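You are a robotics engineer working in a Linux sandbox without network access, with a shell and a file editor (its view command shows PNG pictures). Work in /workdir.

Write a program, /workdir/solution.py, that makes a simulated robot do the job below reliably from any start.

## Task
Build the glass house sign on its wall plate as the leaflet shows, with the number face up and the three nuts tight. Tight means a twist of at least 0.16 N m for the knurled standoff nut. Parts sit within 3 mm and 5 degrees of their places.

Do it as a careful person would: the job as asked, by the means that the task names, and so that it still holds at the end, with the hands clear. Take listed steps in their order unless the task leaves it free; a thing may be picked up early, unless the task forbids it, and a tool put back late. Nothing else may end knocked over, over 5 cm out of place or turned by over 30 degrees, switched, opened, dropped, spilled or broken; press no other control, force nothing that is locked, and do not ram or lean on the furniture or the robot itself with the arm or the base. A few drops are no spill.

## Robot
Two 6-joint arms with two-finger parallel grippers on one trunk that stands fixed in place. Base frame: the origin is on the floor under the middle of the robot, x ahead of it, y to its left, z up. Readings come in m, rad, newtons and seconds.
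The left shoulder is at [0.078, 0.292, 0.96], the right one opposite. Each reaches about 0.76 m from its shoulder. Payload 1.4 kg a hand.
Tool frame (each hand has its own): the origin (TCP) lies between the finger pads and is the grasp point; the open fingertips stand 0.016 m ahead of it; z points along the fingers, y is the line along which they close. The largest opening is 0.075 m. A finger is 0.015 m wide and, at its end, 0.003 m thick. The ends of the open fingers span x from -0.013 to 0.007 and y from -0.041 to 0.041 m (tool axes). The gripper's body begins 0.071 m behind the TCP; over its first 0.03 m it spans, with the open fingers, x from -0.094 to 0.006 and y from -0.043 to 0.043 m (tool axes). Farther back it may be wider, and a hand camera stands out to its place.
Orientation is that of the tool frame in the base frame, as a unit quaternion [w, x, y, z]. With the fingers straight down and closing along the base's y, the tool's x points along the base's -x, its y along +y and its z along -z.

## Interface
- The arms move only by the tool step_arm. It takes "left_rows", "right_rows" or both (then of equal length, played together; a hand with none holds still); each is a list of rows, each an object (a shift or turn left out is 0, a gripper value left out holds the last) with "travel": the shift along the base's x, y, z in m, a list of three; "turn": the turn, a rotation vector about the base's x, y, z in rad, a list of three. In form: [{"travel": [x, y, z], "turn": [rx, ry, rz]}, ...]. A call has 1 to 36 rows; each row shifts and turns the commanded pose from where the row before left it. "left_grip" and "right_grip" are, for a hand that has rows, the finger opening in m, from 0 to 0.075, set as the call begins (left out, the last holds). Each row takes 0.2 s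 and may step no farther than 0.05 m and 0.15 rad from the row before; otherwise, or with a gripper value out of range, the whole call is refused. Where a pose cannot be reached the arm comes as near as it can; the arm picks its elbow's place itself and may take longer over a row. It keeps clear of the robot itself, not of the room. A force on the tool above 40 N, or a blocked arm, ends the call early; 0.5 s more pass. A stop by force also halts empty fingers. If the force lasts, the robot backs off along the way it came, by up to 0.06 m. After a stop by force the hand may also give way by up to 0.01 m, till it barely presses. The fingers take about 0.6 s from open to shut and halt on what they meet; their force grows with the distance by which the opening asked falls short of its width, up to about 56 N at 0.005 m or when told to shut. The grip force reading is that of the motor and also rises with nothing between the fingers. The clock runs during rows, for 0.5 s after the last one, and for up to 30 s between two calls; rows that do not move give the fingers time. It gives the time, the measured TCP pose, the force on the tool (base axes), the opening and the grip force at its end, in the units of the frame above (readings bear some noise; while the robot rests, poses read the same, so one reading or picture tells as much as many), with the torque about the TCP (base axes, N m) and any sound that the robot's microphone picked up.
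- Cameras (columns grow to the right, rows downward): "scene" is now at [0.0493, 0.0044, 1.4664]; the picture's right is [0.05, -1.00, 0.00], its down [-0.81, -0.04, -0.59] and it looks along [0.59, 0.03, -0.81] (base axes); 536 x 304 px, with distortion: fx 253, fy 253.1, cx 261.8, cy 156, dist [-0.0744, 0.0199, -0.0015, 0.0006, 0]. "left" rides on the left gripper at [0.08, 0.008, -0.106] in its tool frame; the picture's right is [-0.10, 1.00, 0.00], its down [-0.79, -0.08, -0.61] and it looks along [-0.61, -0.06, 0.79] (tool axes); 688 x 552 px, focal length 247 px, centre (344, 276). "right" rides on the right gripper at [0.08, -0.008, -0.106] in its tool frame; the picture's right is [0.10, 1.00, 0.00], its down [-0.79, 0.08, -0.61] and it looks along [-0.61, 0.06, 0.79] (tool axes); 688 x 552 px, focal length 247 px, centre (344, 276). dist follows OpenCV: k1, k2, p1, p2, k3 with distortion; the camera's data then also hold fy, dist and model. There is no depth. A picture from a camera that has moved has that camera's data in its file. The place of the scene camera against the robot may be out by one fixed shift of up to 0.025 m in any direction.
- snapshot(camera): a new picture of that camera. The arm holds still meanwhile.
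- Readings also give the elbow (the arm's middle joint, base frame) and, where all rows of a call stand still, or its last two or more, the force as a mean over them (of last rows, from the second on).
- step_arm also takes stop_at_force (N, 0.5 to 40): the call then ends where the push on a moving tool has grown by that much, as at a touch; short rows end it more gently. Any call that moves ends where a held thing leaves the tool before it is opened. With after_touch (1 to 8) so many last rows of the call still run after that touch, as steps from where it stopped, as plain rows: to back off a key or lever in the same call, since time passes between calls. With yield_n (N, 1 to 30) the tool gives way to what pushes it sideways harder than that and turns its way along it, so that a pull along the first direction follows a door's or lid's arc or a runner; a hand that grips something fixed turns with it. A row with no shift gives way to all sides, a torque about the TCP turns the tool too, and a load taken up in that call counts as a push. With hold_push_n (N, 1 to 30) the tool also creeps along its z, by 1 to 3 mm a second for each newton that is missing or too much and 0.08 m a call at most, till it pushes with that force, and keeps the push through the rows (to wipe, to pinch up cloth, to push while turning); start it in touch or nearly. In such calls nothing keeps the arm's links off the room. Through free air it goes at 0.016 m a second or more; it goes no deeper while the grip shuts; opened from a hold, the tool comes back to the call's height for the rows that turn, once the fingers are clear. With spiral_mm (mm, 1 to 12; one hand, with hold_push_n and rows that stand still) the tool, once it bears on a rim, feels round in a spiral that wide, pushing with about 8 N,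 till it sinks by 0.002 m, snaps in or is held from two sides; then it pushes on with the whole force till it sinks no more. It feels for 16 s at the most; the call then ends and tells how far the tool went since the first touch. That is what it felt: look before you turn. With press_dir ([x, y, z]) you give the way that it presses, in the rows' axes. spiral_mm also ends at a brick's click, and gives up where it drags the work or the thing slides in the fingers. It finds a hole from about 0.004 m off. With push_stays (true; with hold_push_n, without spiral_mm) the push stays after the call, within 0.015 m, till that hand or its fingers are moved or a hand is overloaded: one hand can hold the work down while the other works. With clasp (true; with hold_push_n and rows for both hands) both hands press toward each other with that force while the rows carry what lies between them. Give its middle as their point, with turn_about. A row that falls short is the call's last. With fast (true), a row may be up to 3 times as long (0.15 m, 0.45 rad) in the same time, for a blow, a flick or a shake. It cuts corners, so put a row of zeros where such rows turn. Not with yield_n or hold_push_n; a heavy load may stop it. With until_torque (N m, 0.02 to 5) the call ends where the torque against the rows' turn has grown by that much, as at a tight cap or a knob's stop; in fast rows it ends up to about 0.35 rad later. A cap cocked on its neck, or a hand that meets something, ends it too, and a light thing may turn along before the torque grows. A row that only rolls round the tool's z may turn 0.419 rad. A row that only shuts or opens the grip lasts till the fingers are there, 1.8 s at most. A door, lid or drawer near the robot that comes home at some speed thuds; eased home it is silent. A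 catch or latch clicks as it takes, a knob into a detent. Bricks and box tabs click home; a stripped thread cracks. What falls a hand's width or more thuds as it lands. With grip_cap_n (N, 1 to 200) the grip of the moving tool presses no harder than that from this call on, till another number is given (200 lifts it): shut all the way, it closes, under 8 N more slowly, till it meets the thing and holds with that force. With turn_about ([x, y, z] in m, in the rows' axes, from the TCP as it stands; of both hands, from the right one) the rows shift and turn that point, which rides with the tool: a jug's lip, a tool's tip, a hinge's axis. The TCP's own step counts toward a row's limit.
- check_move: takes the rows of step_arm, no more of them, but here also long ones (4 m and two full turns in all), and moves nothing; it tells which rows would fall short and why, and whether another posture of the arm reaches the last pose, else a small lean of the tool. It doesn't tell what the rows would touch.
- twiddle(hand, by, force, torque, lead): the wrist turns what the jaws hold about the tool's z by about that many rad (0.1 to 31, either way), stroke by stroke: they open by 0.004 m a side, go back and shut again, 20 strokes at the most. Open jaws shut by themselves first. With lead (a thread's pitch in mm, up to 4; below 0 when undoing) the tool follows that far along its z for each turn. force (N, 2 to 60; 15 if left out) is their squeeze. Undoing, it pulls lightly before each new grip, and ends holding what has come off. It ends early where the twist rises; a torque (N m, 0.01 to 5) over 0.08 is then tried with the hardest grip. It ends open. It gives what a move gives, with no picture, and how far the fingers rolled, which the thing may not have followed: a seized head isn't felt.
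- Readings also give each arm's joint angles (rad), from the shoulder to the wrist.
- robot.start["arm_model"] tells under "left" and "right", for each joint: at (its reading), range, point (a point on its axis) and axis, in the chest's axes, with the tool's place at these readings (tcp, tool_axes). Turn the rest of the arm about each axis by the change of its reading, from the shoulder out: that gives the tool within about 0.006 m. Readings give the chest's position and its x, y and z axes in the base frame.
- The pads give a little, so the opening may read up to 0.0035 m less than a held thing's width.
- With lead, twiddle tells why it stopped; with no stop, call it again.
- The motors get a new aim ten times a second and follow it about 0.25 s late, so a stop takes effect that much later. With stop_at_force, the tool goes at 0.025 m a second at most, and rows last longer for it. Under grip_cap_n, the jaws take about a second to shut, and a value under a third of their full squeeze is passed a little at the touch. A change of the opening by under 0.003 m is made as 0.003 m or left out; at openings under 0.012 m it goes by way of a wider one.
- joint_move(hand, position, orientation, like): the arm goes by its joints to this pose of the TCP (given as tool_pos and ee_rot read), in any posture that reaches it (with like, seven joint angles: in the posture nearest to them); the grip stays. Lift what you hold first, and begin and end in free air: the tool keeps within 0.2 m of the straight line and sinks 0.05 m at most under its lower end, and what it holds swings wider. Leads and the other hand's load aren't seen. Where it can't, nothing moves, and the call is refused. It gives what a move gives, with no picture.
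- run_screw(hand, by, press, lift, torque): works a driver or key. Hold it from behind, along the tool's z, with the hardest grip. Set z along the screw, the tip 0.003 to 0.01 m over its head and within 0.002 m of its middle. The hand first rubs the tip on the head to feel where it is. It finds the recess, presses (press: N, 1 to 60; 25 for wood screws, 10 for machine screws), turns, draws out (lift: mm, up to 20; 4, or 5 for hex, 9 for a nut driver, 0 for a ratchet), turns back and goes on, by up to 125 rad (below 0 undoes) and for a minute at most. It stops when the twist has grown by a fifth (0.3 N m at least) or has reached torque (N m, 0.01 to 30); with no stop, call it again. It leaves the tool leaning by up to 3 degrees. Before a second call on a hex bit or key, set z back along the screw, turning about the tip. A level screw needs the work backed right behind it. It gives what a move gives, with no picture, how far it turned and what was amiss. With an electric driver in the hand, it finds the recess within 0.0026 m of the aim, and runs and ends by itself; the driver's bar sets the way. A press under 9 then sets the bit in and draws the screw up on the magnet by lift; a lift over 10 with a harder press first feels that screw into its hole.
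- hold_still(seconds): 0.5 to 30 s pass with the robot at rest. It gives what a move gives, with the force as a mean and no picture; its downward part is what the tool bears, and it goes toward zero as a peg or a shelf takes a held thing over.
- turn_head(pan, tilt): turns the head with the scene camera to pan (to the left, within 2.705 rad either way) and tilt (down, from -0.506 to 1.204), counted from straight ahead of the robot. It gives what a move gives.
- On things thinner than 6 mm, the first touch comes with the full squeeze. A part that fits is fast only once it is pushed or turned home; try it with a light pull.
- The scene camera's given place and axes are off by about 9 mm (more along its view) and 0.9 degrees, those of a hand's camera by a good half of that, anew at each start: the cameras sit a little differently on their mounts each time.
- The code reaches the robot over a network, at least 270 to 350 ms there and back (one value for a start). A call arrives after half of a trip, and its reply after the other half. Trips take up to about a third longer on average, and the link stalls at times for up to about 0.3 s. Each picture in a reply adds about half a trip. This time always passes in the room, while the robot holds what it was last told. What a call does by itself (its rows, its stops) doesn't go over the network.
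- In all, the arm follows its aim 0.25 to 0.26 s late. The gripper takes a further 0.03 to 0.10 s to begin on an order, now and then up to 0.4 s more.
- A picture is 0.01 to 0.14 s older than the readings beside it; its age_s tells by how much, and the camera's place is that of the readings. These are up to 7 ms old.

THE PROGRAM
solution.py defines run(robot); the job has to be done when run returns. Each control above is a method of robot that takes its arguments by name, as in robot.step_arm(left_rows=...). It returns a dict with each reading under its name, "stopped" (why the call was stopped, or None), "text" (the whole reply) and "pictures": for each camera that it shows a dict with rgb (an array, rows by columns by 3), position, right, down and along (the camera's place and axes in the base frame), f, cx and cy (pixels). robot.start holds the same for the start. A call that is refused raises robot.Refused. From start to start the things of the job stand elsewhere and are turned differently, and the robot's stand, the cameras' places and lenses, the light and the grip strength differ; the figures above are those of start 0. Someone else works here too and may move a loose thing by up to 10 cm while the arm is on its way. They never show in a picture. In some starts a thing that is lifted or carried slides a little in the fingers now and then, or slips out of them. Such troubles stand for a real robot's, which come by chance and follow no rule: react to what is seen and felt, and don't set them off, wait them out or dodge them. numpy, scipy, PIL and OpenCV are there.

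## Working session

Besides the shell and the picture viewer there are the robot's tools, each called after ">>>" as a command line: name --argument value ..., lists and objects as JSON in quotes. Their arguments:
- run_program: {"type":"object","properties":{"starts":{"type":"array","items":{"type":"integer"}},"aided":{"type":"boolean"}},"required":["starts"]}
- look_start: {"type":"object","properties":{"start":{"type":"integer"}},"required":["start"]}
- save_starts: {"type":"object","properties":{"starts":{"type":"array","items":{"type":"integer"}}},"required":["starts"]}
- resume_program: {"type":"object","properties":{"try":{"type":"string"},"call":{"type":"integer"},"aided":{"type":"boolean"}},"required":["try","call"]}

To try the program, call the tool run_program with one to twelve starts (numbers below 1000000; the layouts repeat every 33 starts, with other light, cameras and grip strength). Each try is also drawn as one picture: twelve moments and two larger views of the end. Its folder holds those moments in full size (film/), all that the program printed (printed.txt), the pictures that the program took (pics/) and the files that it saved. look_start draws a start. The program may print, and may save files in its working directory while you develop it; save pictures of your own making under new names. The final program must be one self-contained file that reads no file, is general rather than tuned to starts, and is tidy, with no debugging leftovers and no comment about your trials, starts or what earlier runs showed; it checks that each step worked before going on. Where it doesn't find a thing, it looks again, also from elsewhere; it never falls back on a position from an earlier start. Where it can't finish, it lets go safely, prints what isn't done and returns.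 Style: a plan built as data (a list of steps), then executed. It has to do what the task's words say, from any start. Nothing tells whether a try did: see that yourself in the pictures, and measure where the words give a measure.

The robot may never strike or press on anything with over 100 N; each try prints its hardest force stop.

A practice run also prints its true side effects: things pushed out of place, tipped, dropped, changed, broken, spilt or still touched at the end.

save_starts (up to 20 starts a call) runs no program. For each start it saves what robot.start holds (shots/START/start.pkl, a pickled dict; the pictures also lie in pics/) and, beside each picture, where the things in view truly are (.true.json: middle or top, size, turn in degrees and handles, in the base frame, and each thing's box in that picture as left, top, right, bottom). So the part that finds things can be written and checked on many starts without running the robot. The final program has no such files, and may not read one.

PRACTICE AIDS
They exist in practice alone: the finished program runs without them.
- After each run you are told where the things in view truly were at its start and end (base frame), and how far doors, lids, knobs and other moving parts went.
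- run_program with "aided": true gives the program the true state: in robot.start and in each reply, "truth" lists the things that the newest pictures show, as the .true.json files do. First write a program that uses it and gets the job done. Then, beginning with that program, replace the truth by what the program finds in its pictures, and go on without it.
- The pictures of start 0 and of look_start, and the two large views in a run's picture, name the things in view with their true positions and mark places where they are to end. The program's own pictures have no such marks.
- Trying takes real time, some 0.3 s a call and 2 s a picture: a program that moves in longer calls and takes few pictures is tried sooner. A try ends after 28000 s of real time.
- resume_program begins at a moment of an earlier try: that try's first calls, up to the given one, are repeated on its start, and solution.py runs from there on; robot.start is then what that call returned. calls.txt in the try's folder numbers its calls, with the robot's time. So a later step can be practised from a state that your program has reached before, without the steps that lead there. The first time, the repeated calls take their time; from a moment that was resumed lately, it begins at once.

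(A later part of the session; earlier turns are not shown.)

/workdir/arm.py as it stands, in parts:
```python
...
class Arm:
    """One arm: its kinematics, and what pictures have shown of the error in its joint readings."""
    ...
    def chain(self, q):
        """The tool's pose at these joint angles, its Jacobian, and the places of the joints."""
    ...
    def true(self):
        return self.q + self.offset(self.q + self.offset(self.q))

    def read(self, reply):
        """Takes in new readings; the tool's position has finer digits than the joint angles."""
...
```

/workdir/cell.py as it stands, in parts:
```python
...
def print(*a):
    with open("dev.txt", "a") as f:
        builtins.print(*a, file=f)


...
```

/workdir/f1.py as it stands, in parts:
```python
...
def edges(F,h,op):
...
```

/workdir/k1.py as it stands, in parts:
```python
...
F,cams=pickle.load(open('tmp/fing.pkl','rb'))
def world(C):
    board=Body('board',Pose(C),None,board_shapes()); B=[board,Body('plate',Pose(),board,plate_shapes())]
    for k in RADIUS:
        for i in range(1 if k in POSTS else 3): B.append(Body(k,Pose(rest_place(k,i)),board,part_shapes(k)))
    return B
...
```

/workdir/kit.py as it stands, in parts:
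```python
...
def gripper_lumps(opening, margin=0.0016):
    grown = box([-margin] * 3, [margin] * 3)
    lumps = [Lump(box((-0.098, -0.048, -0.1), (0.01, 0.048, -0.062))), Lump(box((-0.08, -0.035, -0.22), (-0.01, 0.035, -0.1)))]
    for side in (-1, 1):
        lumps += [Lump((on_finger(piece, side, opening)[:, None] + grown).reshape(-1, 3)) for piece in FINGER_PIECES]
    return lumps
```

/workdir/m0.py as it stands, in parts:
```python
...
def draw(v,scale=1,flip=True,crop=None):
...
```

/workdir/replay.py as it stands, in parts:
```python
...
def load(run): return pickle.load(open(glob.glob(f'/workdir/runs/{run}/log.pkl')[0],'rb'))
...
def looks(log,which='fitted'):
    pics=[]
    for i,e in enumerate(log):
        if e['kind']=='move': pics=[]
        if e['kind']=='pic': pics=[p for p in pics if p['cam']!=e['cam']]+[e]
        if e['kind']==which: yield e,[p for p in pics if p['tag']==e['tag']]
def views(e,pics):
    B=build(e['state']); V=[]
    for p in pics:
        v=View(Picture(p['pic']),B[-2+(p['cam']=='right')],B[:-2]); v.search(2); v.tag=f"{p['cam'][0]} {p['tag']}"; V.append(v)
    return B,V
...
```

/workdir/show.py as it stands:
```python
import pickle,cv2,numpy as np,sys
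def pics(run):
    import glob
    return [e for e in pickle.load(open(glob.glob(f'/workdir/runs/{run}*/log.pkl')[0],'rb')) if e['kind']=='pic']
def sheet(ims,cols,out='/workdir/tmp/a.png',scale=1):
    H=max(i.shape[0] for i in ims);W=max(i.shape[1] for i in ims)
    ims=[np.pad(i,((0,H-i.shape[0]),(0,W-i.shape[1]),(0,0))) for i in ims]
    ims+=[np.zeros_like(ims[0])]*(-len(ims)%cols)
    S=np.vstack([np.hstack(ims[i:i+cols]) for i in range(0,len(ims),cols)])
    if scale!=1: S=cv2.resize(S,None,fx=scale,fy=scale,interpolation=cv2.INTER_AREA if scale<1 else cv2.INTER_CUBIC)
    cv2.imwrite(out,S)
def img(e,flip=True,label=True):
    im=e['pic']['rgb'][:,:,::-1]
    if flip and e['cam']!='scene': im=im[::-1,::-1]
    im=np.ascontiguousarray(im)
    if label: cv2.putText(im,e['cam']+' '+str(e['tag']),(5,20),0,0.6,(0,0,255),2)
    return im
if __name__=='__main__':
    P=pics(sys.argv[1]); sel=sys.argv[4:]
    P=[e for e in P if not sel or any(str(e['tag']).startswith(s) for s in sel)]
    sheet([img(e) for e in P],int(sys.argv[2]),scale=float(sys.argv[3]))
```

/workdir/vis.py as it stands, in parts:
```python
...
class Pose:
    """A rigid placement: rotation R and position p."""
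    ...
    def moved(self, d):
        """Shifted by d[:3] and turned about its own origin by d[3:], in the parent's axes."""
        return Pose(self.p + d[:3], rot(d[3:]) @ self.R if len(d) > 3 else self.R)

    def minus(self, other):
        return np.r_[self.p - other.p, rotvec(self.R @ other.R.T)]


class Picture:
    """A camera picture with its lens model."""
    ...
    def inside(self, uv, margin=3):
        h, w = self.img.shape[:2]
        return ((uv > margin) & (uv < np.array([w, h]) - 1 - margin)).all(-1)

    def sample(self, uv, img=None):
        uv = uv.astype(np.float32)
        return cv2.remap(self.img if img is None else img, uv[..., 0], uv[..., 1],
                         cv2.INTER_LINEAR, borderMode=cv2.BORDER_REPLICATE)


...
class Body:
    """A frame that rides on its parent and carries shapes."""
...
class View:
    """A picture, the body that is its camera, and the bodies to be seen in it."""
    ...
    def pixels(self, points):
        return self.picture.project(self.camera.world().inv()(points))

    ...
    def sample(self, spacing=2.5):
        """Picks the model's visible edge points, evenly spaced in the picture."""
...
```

```bash
cd /workdir && export OMP_NUM_THREADS=1 && cat > s3.py <<'E'
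from replay import *
np.set_printoptions(linewidth=220,suppress=True,precision=2,formatter={'float':lambda v:'%5.2f'%v})
run=sys.argv[1]; log=load(run); d=pickle.load(open(f'shots/{int(run.split("start")[1])%33}/start.pkl','rb'))
A=[Arm(d,'left'),Arm(d,'right')]; n=0; S=np.array([1,1,-1,1,1,1.]); o0=None
for e in log:
    if e['kind']=='move':
        n+=1
        for a in A: a.read(e['r'])
        if n==7: q0=[e['aim'][a.side] for a in A]
        if n>=7:
            out=[]
            for a,q in zip(A,q0):
                T=a.chain(a.q)[0]; D=T.minus(a.chain(e['aim'][a.side])[0]); Rz=rot(-a.q[0]*Z)
                out.append('%5.2f %s %s'%(np.degrees(e['aim'][a.side]-q)[0],Rz@D[:3]*1e3,np.degrees(Rz@D[3:])))
            print(n,*out)
for a in A: print(rot(-a.q[0]*Z)@a.chain(a.q)[1][:3]*np.radians(1)*1e3)
E
python3 s3.py 010_start0
```

```text
7  0.00 [-0.62  3.45 -0.20] [ 0.57  0.17  0.49]  0.00 [-2.98 -2.02  0.75] [ 0.04  0.12 -0.31]
8  0.10 [ 0.10  2.10  0.36] [ 0.42  0.03  0.33]  0.20 [-1.87 -0.91  1.26] [-0.03 -0.07  0.01]
9  0.20 [ 0.42  1.81  1.11] [ 0.23 -0.15  0.21]  0.40 [-0.17 -0.41  1.47] [ 0.03 -0.09  0.08]
10  0.30 [ 0.84  2.23  1.57] [ 0.15 -0.22  0.16]  0.60 [-0.49 -0.94  1.77] [ 0.09 -0.21  0.16]
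11  0.40 [ 0.93  2.14  1.72] [ 0.07 -0.32  0.05]  0.80 [-0.41 -1.11  1.78] [ 0.07 -0.17  0.29]
12  0.50 [ 0.91  1.55  1.18] [ 0.08  0.01  0.14]  1.00 [-0.58 -1.82  1.49] [ 0.12 -0.28  0.36]
13  0.60 [ 0.46  0.50  2.03] [-0.01 -0.15 -0.05]  1.20 [-0.36 -0.83  0.99] [-0.04 -0.12  0.12]
14  0.70 [ 0.79  0.96  2.19] [-0.06 -0.20 -0.10]  1.40 [-0.70 -1.67  1.50] [ 0.02 -0.26  0.17]
15  0.80 [ 0.48  0.72  2.64] [-0.16 -0.25 -0.22]  1.60 [-0.57 -2.42  1.50] [ 0.08 -0.22  0.23]
16  0.70 [ 0.36  0.50  2.09] [-0.09 -0.16 -0.13]  1.40 [ 0.14 -1.08  1.90] [ 0.02 -0.18  0.10]
17  0.60 [ 0.25  0.05  1.73] [ 0.01 -0.07 -0.06]  1.20 [ 0.26 -0.24  0.68] [ 0.12  0.08  0.00]
18  0.50 [-0.14 -0.49  1.27] [ 0.08 -0.00 -0.01]  1.00 [ 0.39  0.83 -0.22] [ 0.13  0.29 -0.11]
19  0.40 [-0.08 -0.80  1.03] [ 0.04  0.06  0.04]  0.80 [ 0.54  0.86 -1.92] [ 0.08  0.30 -0.25]
20  0.30 [-0.24 -0.91  0.47] [ 0.16  0.11  0.10]  0.60 [ 0.11  0.99 -3.13] [-0.10  0.47  0.03]
21  0.20 [-0.40 -1.22  0.02] [ 0.22  0.19  0.18]  0.40 [ 0.22  0.84 -3.84] [-0.15  0.65 -0.13]
22  0.10 [-0.65 -1.29 -1.74] [ 0.13  0.12  0.27]  0.20 [ 0.39  0.57 -4.55] [-0.13  0.84 -0.17]
23  0.00 [-1.32 -1.27 -2.59] [ 0.26  0.23  0.34]  0.00 [ 0.99  0.32 -2.35] [-0.01  0.29 -0.01]
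24 -0.10 [-1.07 -1.44 -2.95] [ 0.35  0.23  0.37] -0.20 [ 0.96  0.79 -2.65] [-0.10  0.42  0.01]
25 -0.20 [-1.34 -0.63 -2.81] [ 0.55  0.07  0.07] -0.40 [ 1.19  1.36 -2.76] [-0.01  0.57 -0.11]
26 -0.30 [-1.12 -0.36 -2.47] [ 0.37  0.03  0.02] -0.60 [ 0.08  0.60 -2.28] [-0.04  0.37  0.18]
27 -0.40 [-1.12 -0.64 -3.33] [ 0.47  0.16  0.11] -0.80 [ 0.27  0.55 -3.19] [ 0.06  0.59 -0.01]
28 -0.50 [-1.14 -0.70 -3.78] [ 0.54  0.26  0.22] -1.00 [-0.39  0.77 -2.80] [ 0.07  0.63 -0.16]
29 -0.60 [-1.20 -0.86 -3.94] [ 0.60  0.31  0.33] -1.20 [-0.07  0.99 -4.00] [ 0.01  0.84 -0.29]
30 -0.70 [-1.06 -0.55 -4.40] [ 0.67  0.50  0.43] -1.40 [ 0.29  0.53 -2.92] [ 0.22  0.38 -0.08]
31 -0.80 [ 0.23 -0.09 -2.95] [ 0.22  0.03  0.22] -1.60 [ 0.38  0.20 -2.32] [ 0.17  0.38 -0.11]
32 -0.70 [-0.49  1.06 -3.68] [ 0.48  0.26  0.13] -1.40 [-0.12 -0.16 -1.61] [ 0.12  0.23  0.06]
33 -0.60 [-1.23  0.58 -2.94] [ 0.39  0.09 -0.04] -1.20 [-0.45 -0.60 -1.11] [ 0.09  0.14  0.25]
34 -0.50 [-0.36  1.35 -2.38] [ 0.31 -0.01 -0.03] -1.00 [-0.58 -1.12  0.10] [ 0.14 -0.13  0.34]
35 -0.40 [-0.42  1.44 -1.92] [ 0.21 -0.02 -0.05] -0.80 [-0.86 -0.94  0.82] [ 0.19 -0.06  0.13]
36 -0.30 [ 0.38  1.06  0.43] [ 0.12 -0.10 -0.14] -0.60 [-1.24 -1.32  1.92] [ 0.16 -0.25  0.18]
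37 -0.20 [ 0.24  0.96  0.98] [ 0.01 -0.22 -0.27] -0.40 [-1.38 -1.40  2.23] [ 0.18 -0.39  0.36]
38 -0.10 [ 0.69  1.48  1.44] [-0.06 -0.30 -0.31] -0.20 [-0.51 -2.16  1.14] [-0.10 -0.06  0.04]
39  0.00 [ 0.74  1.10  0.80] [-0.12  0.02 -0.00]  0.00 [-0.65 -2.24  2.05] [-0.11 -0.29  0.14]
40  0.60 [-0.72  0.61 -0.87] [ 0.25 -0.07  0.00]  0.60 [-0.18 -0.08  0.37] [ 0.05 -0.05 -0.13]
41 -0.30 [-0.31  0.49 -2.16] [ 0.44  0.14 -0.08] -0.30 [-0.10 -0.74 -0.11] [ 0.05  0.02 -0.18]
42  0.90 [-0.01  0.57 -0.30] [ 0.07 -0.08  0.04]  0.90 [-0.81 -0.19 -1.47] [-0.02  0.25 -0.17]
43  0.00 [ 0.07  1.07 -2.59] [ 0.41  0.17 -0.18]  0.00 [-0.60  0.19 -0.25] [ 0.04  0.32  0.01]
44  0.30 [ 0.35  0.36 -0.64] [ 0.18 -0.10 -0.14]  0.30 [-0.75  0.50  0.01] [ 0.03  0.05  0.19]
45 -0.60 [-0.05  1.80 -3.14] [ 0.43  0.22  0.10] -0.60 [-0.45 -0.58  1.32] [-0.08  0.01  0.09]
46  0.00 [-0.22  1.41 -0.80] [-0.02  0.09 -0.06]  0.00 [-0.88  0.31 -1.46] [ 0.13  0.17  0.08]
47  0.60 [ 0.29  2.34  0.63] [-0.23  0.02 -0.10]  0.60 [-0.69 -1.83  3.27] [ 0.07 -0.58  0.20]
48 -0.30 [ 0.14  2.25  0.43] [-0.17 -0.27 -0.12] -0.30 [-0.81 -0.40  0.58] [ 0.04 -0.27 -0.01]
49  0.90 [ 0.31  1.96  1.19] [ 0.15 -0.13 -0.06]  0.90 [-0.38 -0.63  2.24] [ 0.02 -0.48  0.03]
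50  0.00 [ 0.87  2.89  1.20] [-0.29 -0.19 -0.19]  0.00 [-0.14 -0.70  1.44] [ 0.01 -0.50  0.31]
51  0.30 [ 0.53  2.47  1.66] [-0.24 -0.21 -0.09]  0.30 [-0.57 -1.69  3.21] [ 0.18 -0.36  0.20]
52 -0.60 [-0.46  1.86  0.96] [-0.19 -0.31 -0.17] -0.60 [-0.99 -1.00  4.22] [-0.12 -0.62 -0.05]
53  0.00 [ 0.84  1.82  0.60] [-0.08 -0.08 -0.16]  0.00 [ 0.17 -1.19  3.05] [-0.05 -0.29  0.08]
[[-6.71 -0.38 -3.24 -2.25  2.21 -0.60]
 [-5.97  0.42  3.54  2.46  1.89 -0.48]
 [ 0.00 -8.63 -6.80 -2.65 -0.09  0.01]]
[[ 0.02 -0.51 -4.75 -3.29 -0.01 -0.03]
 [ 9.03 -0.00 -0.00 -0.00 -2.90  0.77]
 [ 0.00 -8.68 -6.87 -2.71  0.01 -0.02]]
```

```bash
cd /workdir && grep -E "nut-stud|^grip|^turned" runs/009_start2/dev.txt | cut -c1-170; python3 - <<'E'
import pickle
L=pickle.load(open('runs/009_start2/log.pkl','rb'))
print([e for e in L if e['kind']=='move'][-2]['r']['text'])
print([t for t in [e for e in L if e['kind']=='pic'][-1]['truth'] if 'nut' in t['name'] or 'plate' in t['name'] or 'bush' in t['name'] or 'disc' in t['name'] or 'barrel' in t['name']])
E
python3 -c "
import json
for t in json.load(open('shots/0/pics/000_scene.true.json'))['things']: print(t)" | sort | uniq | awk '{print}' | cut -c1-220 | awk 'NR==1||NR==2||NR==3||NR==6||NR==9||NR==13||NR==14'
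```

```text
grip 0.0222 15.1
  nut-stud [1.7 -4.7 13.8] tilt [0.6 0.5] {'centre': [0.526, -0.048, 0.904], 'yaw': 19.0, 'tilt': 1} F [3.4 1.5 0.1] [-0.06, 0.14, -0.07] 0.0222
  nut-stud [-2.6 -2.3 0.6] tilt [0.5 0.4] {'centre': [0.522, -0.045, 0.891], 'yaw': 19.0, 'tilt': 1} F [ 0.6 -0.7 -1.2] [-0.01, 0.0, 0.03] 0.0222
  nut-stud [-0.1 3.5 6.3] tilt [0.6 0.1] {'centre': [0.525, -0.04, 0.896], 'yaw': 20.0, 'tilt': 2} F [-1.5 -0.2 -0.5] [0.01, -0.01, 0.01] 0.0222
  nut-stud [-0.1 -1.6 1.5] tilt [-0.2 -0.1] {'centre': [0.524, -0.045, 0.892], 'yaw': 30.0, 'tilt': 3} F [-1.3 -0.6 -0.4] [-0.02, 0.02, 0.06] 0.0218
  nut-stud [0.1 -0.2 -0.3] tilt [-0.3 -0.2] {'centre': [0.524, -0.044, 0.89], 'yaw': 29.0, 'tilt': 4} F [-3.9 -2.  -2.4] [0.05, -0.1, -0.02] 0.0215
  nut-stud [0.3 -0.4 -1.5] tilt [-0.4 -0.3] {'centre': [0.524, -0.044, 0.888], 'yaw': 29.0, 'tilt': 0} F [1.4 0.6 0.8] [0.03, 0.01, 0.05] 0.0215
  nut-stud [0.0 -0.6 -1.2] tilt [-1.1 -0.7] {'centre': [0.524, -0.044, 0.888], 'yaw': 29.0, 'tilt': 0} F [ 2.2 -0.7  0.6] [0.08, 0.07, 0.04] 0.0215
  nut-stud [-0.2 -0.6 -1.3] tilt [-0.6 -0.3] {'centre': [0.525, -0.044, 0.888], 'yaw': 29.0, 'tilt': 0} F [3.4 1.4 1.3] [0.0, 0.09, 0.05] 0.0215
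  nut-stud [-0.4 -0.5 -1.2] tilt [-1.4  0.1] {'centre': [0.524, -0.044, 0.888], 'yaw': -1.0, 'tilt': 0} F [-2.8 -2.8  1.3] [0.07, 0.02, 0.09] 0.0215
  nut-stud [-0.2 -0.8 -1.3] tilt [-1.6 -0.3] {'centre': [0.524, -0.044, 0.888], 'yaw': -1.0, 'tilt': 0} F [-1.3 -1.1 -0.1] [-0.03, 0.0, 0.04] 0.0316
  nut-stud [-0.9 -1.4 -1.0] tilt [0.3 2.1] {'centre': [0.524, -0.044, 0.888], 'yaw': -1.0, 'tilt': 0} F [ 2.5  1.8 -0.7] [-0.02, 0.02, 0.02] 0.0316
grip 0.0222 [ 1.2  1.1 -0.2] [0.0, 0.01, 0.06]
turned 0.0222 [-1.3 -1.8 -0.7] [0.12, -0.09, 0.09]
  nut-stud [-0.1 -1.2 -1.4] tilt [-0.3  0.8] {'centre': [0.524, -0.044, 0.888], 'yaw': -61.0, 'tilt': 0} F [0.7 0.9 0.9] [0.04, 0.04, 0.02] 0.0324
  nut-stud [-0.7 -0.7 -1.5] tilt [0.3 1.6] {'centre': [0.524, -0.044, 0.888], 'yaw': -62.0, 'tilt': 0} F [2.3 0.4 0.8] [-0.03, 0.04, 0.05] 0.0324
grip 0.0222 [-0.3  0.9 -0.5] [0.03, 0.02, 0.02]
turned 0.0222 [-1.2 -2.2 -0.1] [0.06, -0.06, 0.05]
  nut-stud [-0.2 -1.5 -1.6] tilt [-0.3  0.6] {'centre': [0.524, -0.044, 0.888], 'yaw': -121.0, 'tilt': 0} F [ 0.9  0.7 -0.6] [0.02, -0.04, 0.02] 0.0324
  nut-stud [-0.8 -0.7 -1.4] tilt [0.7 2.6] {'centre': [0.524, -0.044, 0.888], 'yaw': -121.0, 'tilt': 0} F [-1.8 -0.7  0.8] [-0.01, -0.01, -0.04] 0.0324
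grip 0.0215 [-0.9 -0.5  0.1] [-0.01, 0.02, 0.0]
turned 0.0215 [-0.2 -2.2 -0.9] [-0.02, -0.07, 0.04]
  nut-stud [-0.3 -1.5 -1.6] tilt [-0.2  1. ] {'centre': [0.524, -0.044, 0.888], 'yaw': 179.0, 'tilt': 0} F [-1.4 -1.  -0.6] [0.03, -0.03, 0.08] 0.0316
  nut-stud [2.4 -3.3 -1.6] tilt [0.7 2.2] {'centre': [0.524, -0.044, 0.888], 'yaw': 179.0, 'tilt': 0} F [-0.2  0.4  2.2] [0.02, 0.07, 0.04] 0.0316
grip 0.0222 [ 1.2 -0.1 -0.7] [-0.03, 0.01, -0.01]
turned 0.0222 [-0.8 -2.6 -0.3] [0.04, 0.0, 0.07]
  nut-stud [0.9 -3.2 -2.5] tilt [0.  0.9] {'centre': [0.524, -0.044, 0.888], 'yaw': 119.0, 'tilt': 0} F [ 0.  -1.7 -0.9] [0.03, -0.06, -0.01] 0.0324
  nut-stud [0.3 -1.3 -2.2] tilt [1. 2.] {'centre': [0.524, -0.044, 0.888], 'yaw': 119.0, 'tilt': 0} F [-0.4 -0.8 -1.2] [0.01, 0.06, 0.0] 0.0324
grip 0.0222 [1.  0.3 0.7] [0.07, 0.04, 0.04]
turned 0.0215 [-0.2 -1.8  0. ] [-0.04, -0.02, 0.03]
  nut-stud [0.0 -2.0 -2.3] tilt [0.4 1.4] {'centre': [0.524, -0.044, 0.887], 'yaw': 70.0, 'tilt': 0} F [-1.1 -1.4  0. ] [0.06, -0.07, 0.06] 0.0324
  nut-stud [-0.8 -0.9 -2.1] tilt [0.8 2.7] {'centre': [0.524, -0.044, 0.887], 'yaw': 70.0, 'tilt': 0} F [-1.6 -1.   0.5] [0.0, -0.01, -0.01] 0.0324
grip 0.0222 [1.7 0.2 1.6] [-0.07, -0.01, -0.06]
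turned 0.0222 [-1.2 -2.3 -0.7] [0.07, -0.04, 0.12]
  nut-stud [-0.4 -1.5 -2.3] tilt [0.  1.7] {'centre': [0.524, -0.044, 0.887], 'yaw': 9.0, 'tilt': 0} F [ 1.4  0.9 -0.2] [0.0, 0.01, 0.02] 0.0324
  nut-stud [-0.8 -0.7 -2.3] tilt [0.8 2.3] {'centre': [0.524, -0.044, 0.887], 'yaw': 9.0, 'tilt': 0} F [ 6.1  1.9 -0.1] [-0.01, 0.02, 0.09] 0.0324
grip 0.0222 [-0.1  1.2  0.2] [-0.01, -0.07, -0.03]
turned 0.0222 [-1.4 -1.2 -0.2] [0.09, -0.05, 0.08]
  nut-stud [-0.4 -1.5 -2.3] tilt [0.2 1.7] {'centre': [0.524, -0.044, 0.887], 'yaw': -46.0, 'tilt': 0} F [-1.6 -2.  -0.1] [0.03, -0.03, 0.05] 0.0324
  nut-stud [-0.7 -0.7 -2.4] tilt [0.8 2.5] {'centre': [0.524, -0.044, 0.887], 'yaw': -46.0, 'tilt': 0} F [-0.6 -0.3 -1.4] [0.01, -0.01, 0.05] 0.0324
grip 0.0215 [ 0.3  0.3 -1.2] [0.04, 0.0, 0.01]
turned 0.0215 [-0.3 -2.2 -1.1] [0.04, -0.01, 0.06]
  nut-stud [-0.2 -1.6 -2.7] tilt [0.5 1.5] {'centre': [0.524, -0.044, 0.887], 'yaw': -106.0, 'tilt': 0} F [-1.5 -1.9  0. ] [0.05, -0.03, 0.04] 0.0324
time: 175.9
left_tool_pos: [0.4873, 0.0424, 0.9101]
left_ee_rot: [0.351, 0.437, 0.797, -0.224]
left_force: [-0.2, 0.4, -0.1]
left_wrist_torque: [0.01, 0.05, 0.02]
left_opening: 0.0745
left_gripper_force: 0.1
left_joint angles: [0.419, 0.449, 0.0, 1.731, 0.216, 1.094, -0.396]
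left_elbow: [0.183, 0.2448, 1.198]
right_tool_pos: [0.5231, -0.0457, 0.8981]
right_ee_rot: [0.412, 0.012, 0.911, 0.01]
right_force: [-0.3, -2.2, -1.1]
right_wrist_torque: [0.04, -0.01, 0.06]
right_opening: 0.0215
right_gripper_force: 15.8
right_joint angles: [0.6, 0.553, 0.0, 1.621, 0.211, 2.002, 0.456]
right_elbow: [0.1912, -0.2101, 1.185]
right joints allow a turn about the tool's z of: [1.571, -0.349]
chest position: [-0.0001, -0.0001, 0.9598]
chest axes: [[1.0, 0.0, -0.0001], [0.0, 1.0, 0.0], [0.0001, 0.0, 1.0]]
head pan, tilt: [0.155, 1.019]
[{'name': 'green drilled disc', 'centre': [0.57, 0.235, 0.822], 'size': [0.135, 0.135, 0.005], 'yaw': -90.0, 'tilt': 0, 'foot_top_z': [0.82, 0.825]}, {'name': 'clear number disc', 'centre': [0.57, -0.235, 0.822], 'size': [0.165, 0.165, 0.005], 'yaw': -90.0, 'tilt': 0, 'foot_top_z': [0.82, 0.825]}, {'name': 'long standoff barrel', 'centre': [0.42, 0.206, 0.774], 'size': [0.019, 0.018, 0.028], 'yaw': 0.0, 'tilt': 0, 'foot_top_z': [0.76, 0.788]}, {'name': 'short standoff barrel', 'centre': [0.42, 0.05, 0.768], 'size': [0.019, 0.018, 0.016], 'yaw': 0.0, 'tilt': 0, 'foot_top_z': [0.76, 0.776]}, {'name': 'white nylon bush', 'centre': [0.42, -0.05, 0.772], 'size': [0.021, 0.02, 0.009], 'yaw': 0.0, 'tilt': 0, 'foot_top_z': [0.768, 0.777]}, {'name': 'long standoff barrel', 'centre': [0.42, 0.258, 0.774], 'size': [0.019, 0.018, 0.028], 'yaw': 0.0, 'tilt': 0, 'foot_top_z': [0.76, 0.788]}, {'name': 'short standoff barrel', 'centre': [0.42, 0.102, 0.768], 'size': [0.019, 0.018, 0.016], 'yaw': 0.0, 'tilt': 0, 'foot_top_z': [0.76, 0.776]}, {'name': 'white nylon bush', 'centre': [0.42, -0.102, 0.772], 'size': [0.021, 0.02, 0.009], 'yaw': 0.0, 'tilt': 0, 'foot_top_z': [0.768, 0.777]}, {'name': 'white nylon bush', 'centre': [0.42, -0.154, 0.772],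 'size': [0.021, 0.02, 0.009], 'yaw': 0.0, 'tilt': 0, 'foot_top_z': [0.768, 0.777]}, {'name': 'knurled standoff nut', 'centre': [0.524, -0.044, 0.887], 'size': [0.023, 0.022, 0.015], 'yaw': -106.0, 'tilt': 0, 'foot_top_z': [0.879, 0.894]}, {'name': 'knurled standoff nut', 'centre': [0.42, -0.258, 0.767], 'size': [0.023, 0.022, 0.015], 'yaw': 0.0, 'tilt': 0, 'foot_top_z': [0.76, 0.775]}, {'name': 'knurled standoff nut', 'centre': [0.42, -0.31, 0.767], 'size': [0.023, 0.022, 0.015], 'yaw': 0.0, 'tilt': 0, 'foot_top_z': [0.76, 0.775]}, {'name': 'steel wall plate', 'centre': [0.562, -0.001, 0.847], 'size': [0.116, 0.105, 0.073], 'yaw': -90.0, 'tilt': 0, 'foot_top_z': [0.81, 0.883]}]
{'name': 'clear number disc', 'centre': [0.62, -0.235, 0.822], 'size': [0.165, 0.165, 0.005], 'yaw': -90.0, 'tilt': 0, 'foot_top_z': [0.82, 0.825], 'box': [320, 123, 369, 160]}
{'name': 'green drilled disc', 'centre': [0.62, 0.235, 0.822], 'size': [0.135, 0.135, 0.005], 'yaw': -90.0, 'tilt': 0, 'foot_top_z': [0.82, 0.825], 'box': [187, 120, 226, 148]}
{'name': 'knurled standoff nut', 'centre': [0.47, -0.206, 0.767], 'size': [0.023, 0.022, 0.015], 'yaw': 0.0, 'tilt': 0, 'foot_top_z': [0.76, 0.775], 'box': [333, 183, 341, 191]}
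{'name': 'long standoff barrel', 'centre': [0.47, 0.206, 0.774], 'size': [0.019, 0.018, 0.028], 'yaw': 0.0, 'tilt': 0, 'foot_top_z': [0.76, 0.788], 'box': [207, 175, 213, 184]}
{'name': 'short standoff barrel', 'centre': [0.47, 0.05, 0.768], 'size': [0.019, 0.018, 0.016], 'yaw': 0.0, 'tilt': 0, 'foot_top_z': [0.76, 0.776], 'box': [254, 179, 260, 187]}
{'name': 'steel wall plate', 'centre': [0.612, 0.0, 0.847], 'size': [0.116, 0.105, 0.073], 'yaw': -90.0, 'tilt': 0, 'foot_top_z': [0.81, 0.883], 'box': [257, 118, 292, 154]}
{'name': 'white nylon bush', 'centre': [0.47, -0.05, 0.772], 'size': [0.021, 0.02, 0.009], 'yaw': 0.0, 'tilt': 0, 'foot_top_z': [0.768, 0.777], 'box': [285, 181, 292, 187]}
```

```bash
cd /workdir && export OMP_NUM_THREADS=1 && python3 - <<'E'
from replay import *
ims=[]
for run in ('009_start0','009_start2'):
  for e,pics in looks(load(run)):
    if e['tag']=='all':
        B,V=views(e,pics)
        for v in V:
            v.edges=v.edges[:1]; v.owner=v.owner[:1]; v.weight=v.weight[:1]; v.found=v.found[:1]; v.normal=v.normal[:1]
            b=[b for b in B if b.name==('green' if v.tag[0]=='l' else 'clear')][0]
            ims.append(draw(v,4,crop=(b.world().p,85))[140:540])
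sheet(ims,2)
E
```

```text
(no output)
```

View /workdir/tmp/a.png

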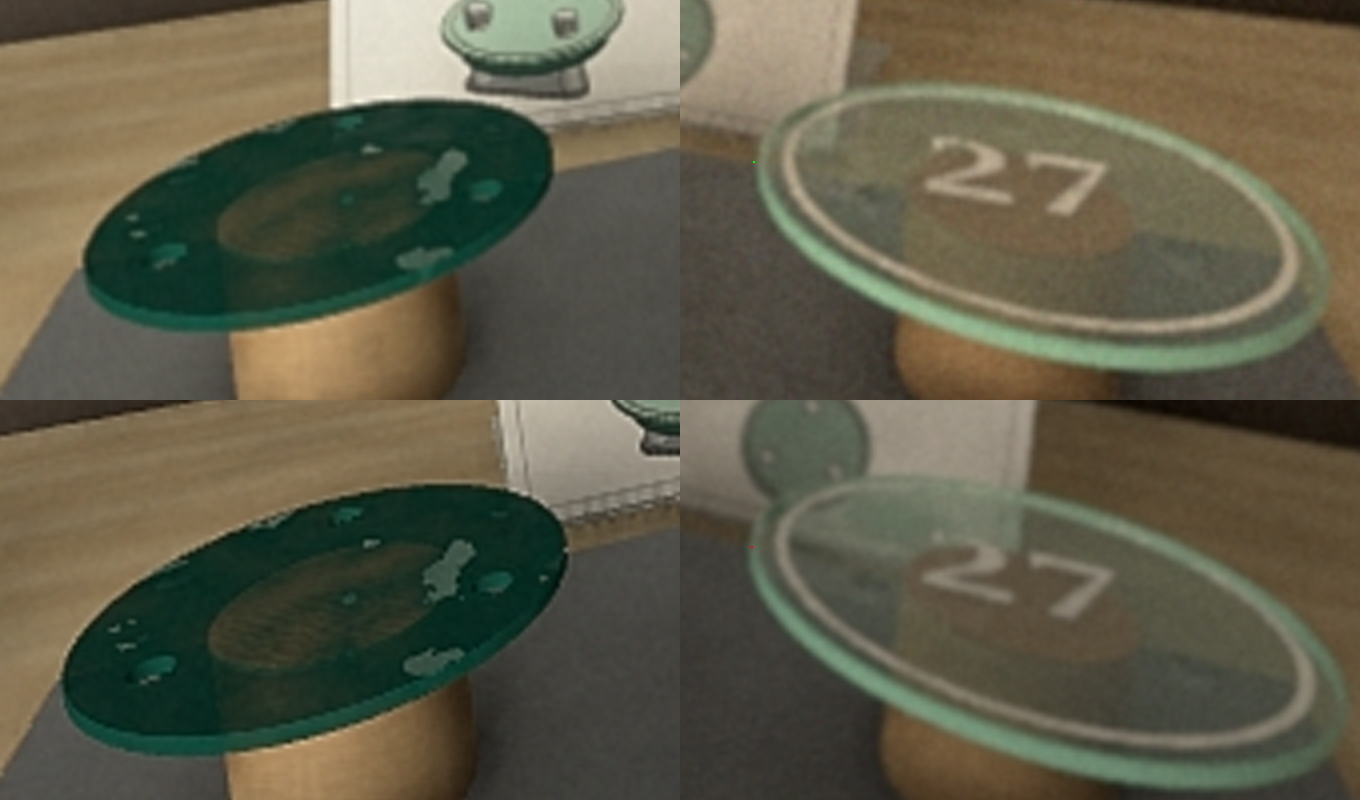

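```bash
cd /workdir && export OMP_NUM_THREADS=1 && cat > t1.py <<'E'
from k1 import *
import json
O=pickle.load(open('tmp/kerr.pkl','rb')); acc={'green':[], 'clear':[]}; n=0
g=np.arange(-0.09,0.09,0.00025)+0.000125
G=np.stack(np.meshgrid(-g,-g,indexing='ij'),-1)
for run in sorted(glob.glob('runs/007_*')):
    s=run[9:]; P=[e for e in pics(run[5:]) if e['tag']=='k']
    C=np.array([t for t in json.load(open(f'shots/{s[5:]}/pics/000_left.true.json'))['things']+json.load(open(f'shots/{s[5:]}/pics/000_scene.true.json'))['things'] if 'green' in t['name']][0]['centre'])-[0.02,0.235,0.062]
    B=world(C)
    for h in ('left','right'):
        for i,(e,o) in enumerate(zip([e for e in P if e['cam']==h],[o for o in O if o['s']==s and o['h']==h])):
            if i not in (0,3,6): continue
            tool=Body('tool',Pose(*o['T']).moved(o['err']),None,gripper_lumps(0.075)); cam=Body('cam',Pose(*cams[(s,h)]),tool)
            v=View(Picture(e['pic']),cam,B+[tool]); k='green' if h=='left' else 'clear'; b=[b for b in B if b.name==k][0]
            pts=b.world()(np.dstack([G,np.full(G.shape[:2],0.005)]))
            uv=v.pixels(pts); im=v.picture.sample(uv)
            if v.picture.inside(uv)[100:-100,100:-100].all(): acc[k].append(im/im[200:-200,200:-200].mean()*0.4)
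print({k:len(v) for k,v in acc.items()})
M={k:np.mean(v,0) for k,v in acc.items()}; pickle.dump(M,open('tmp/discs.pkl','wb'))
sheet([np.clip(m[:,:,::-1]*255,0,255).astype('uint8') for m in M.values()],2)
E
python3 t1.py
```

```text
{'green': 6, 'clear': 7}
```

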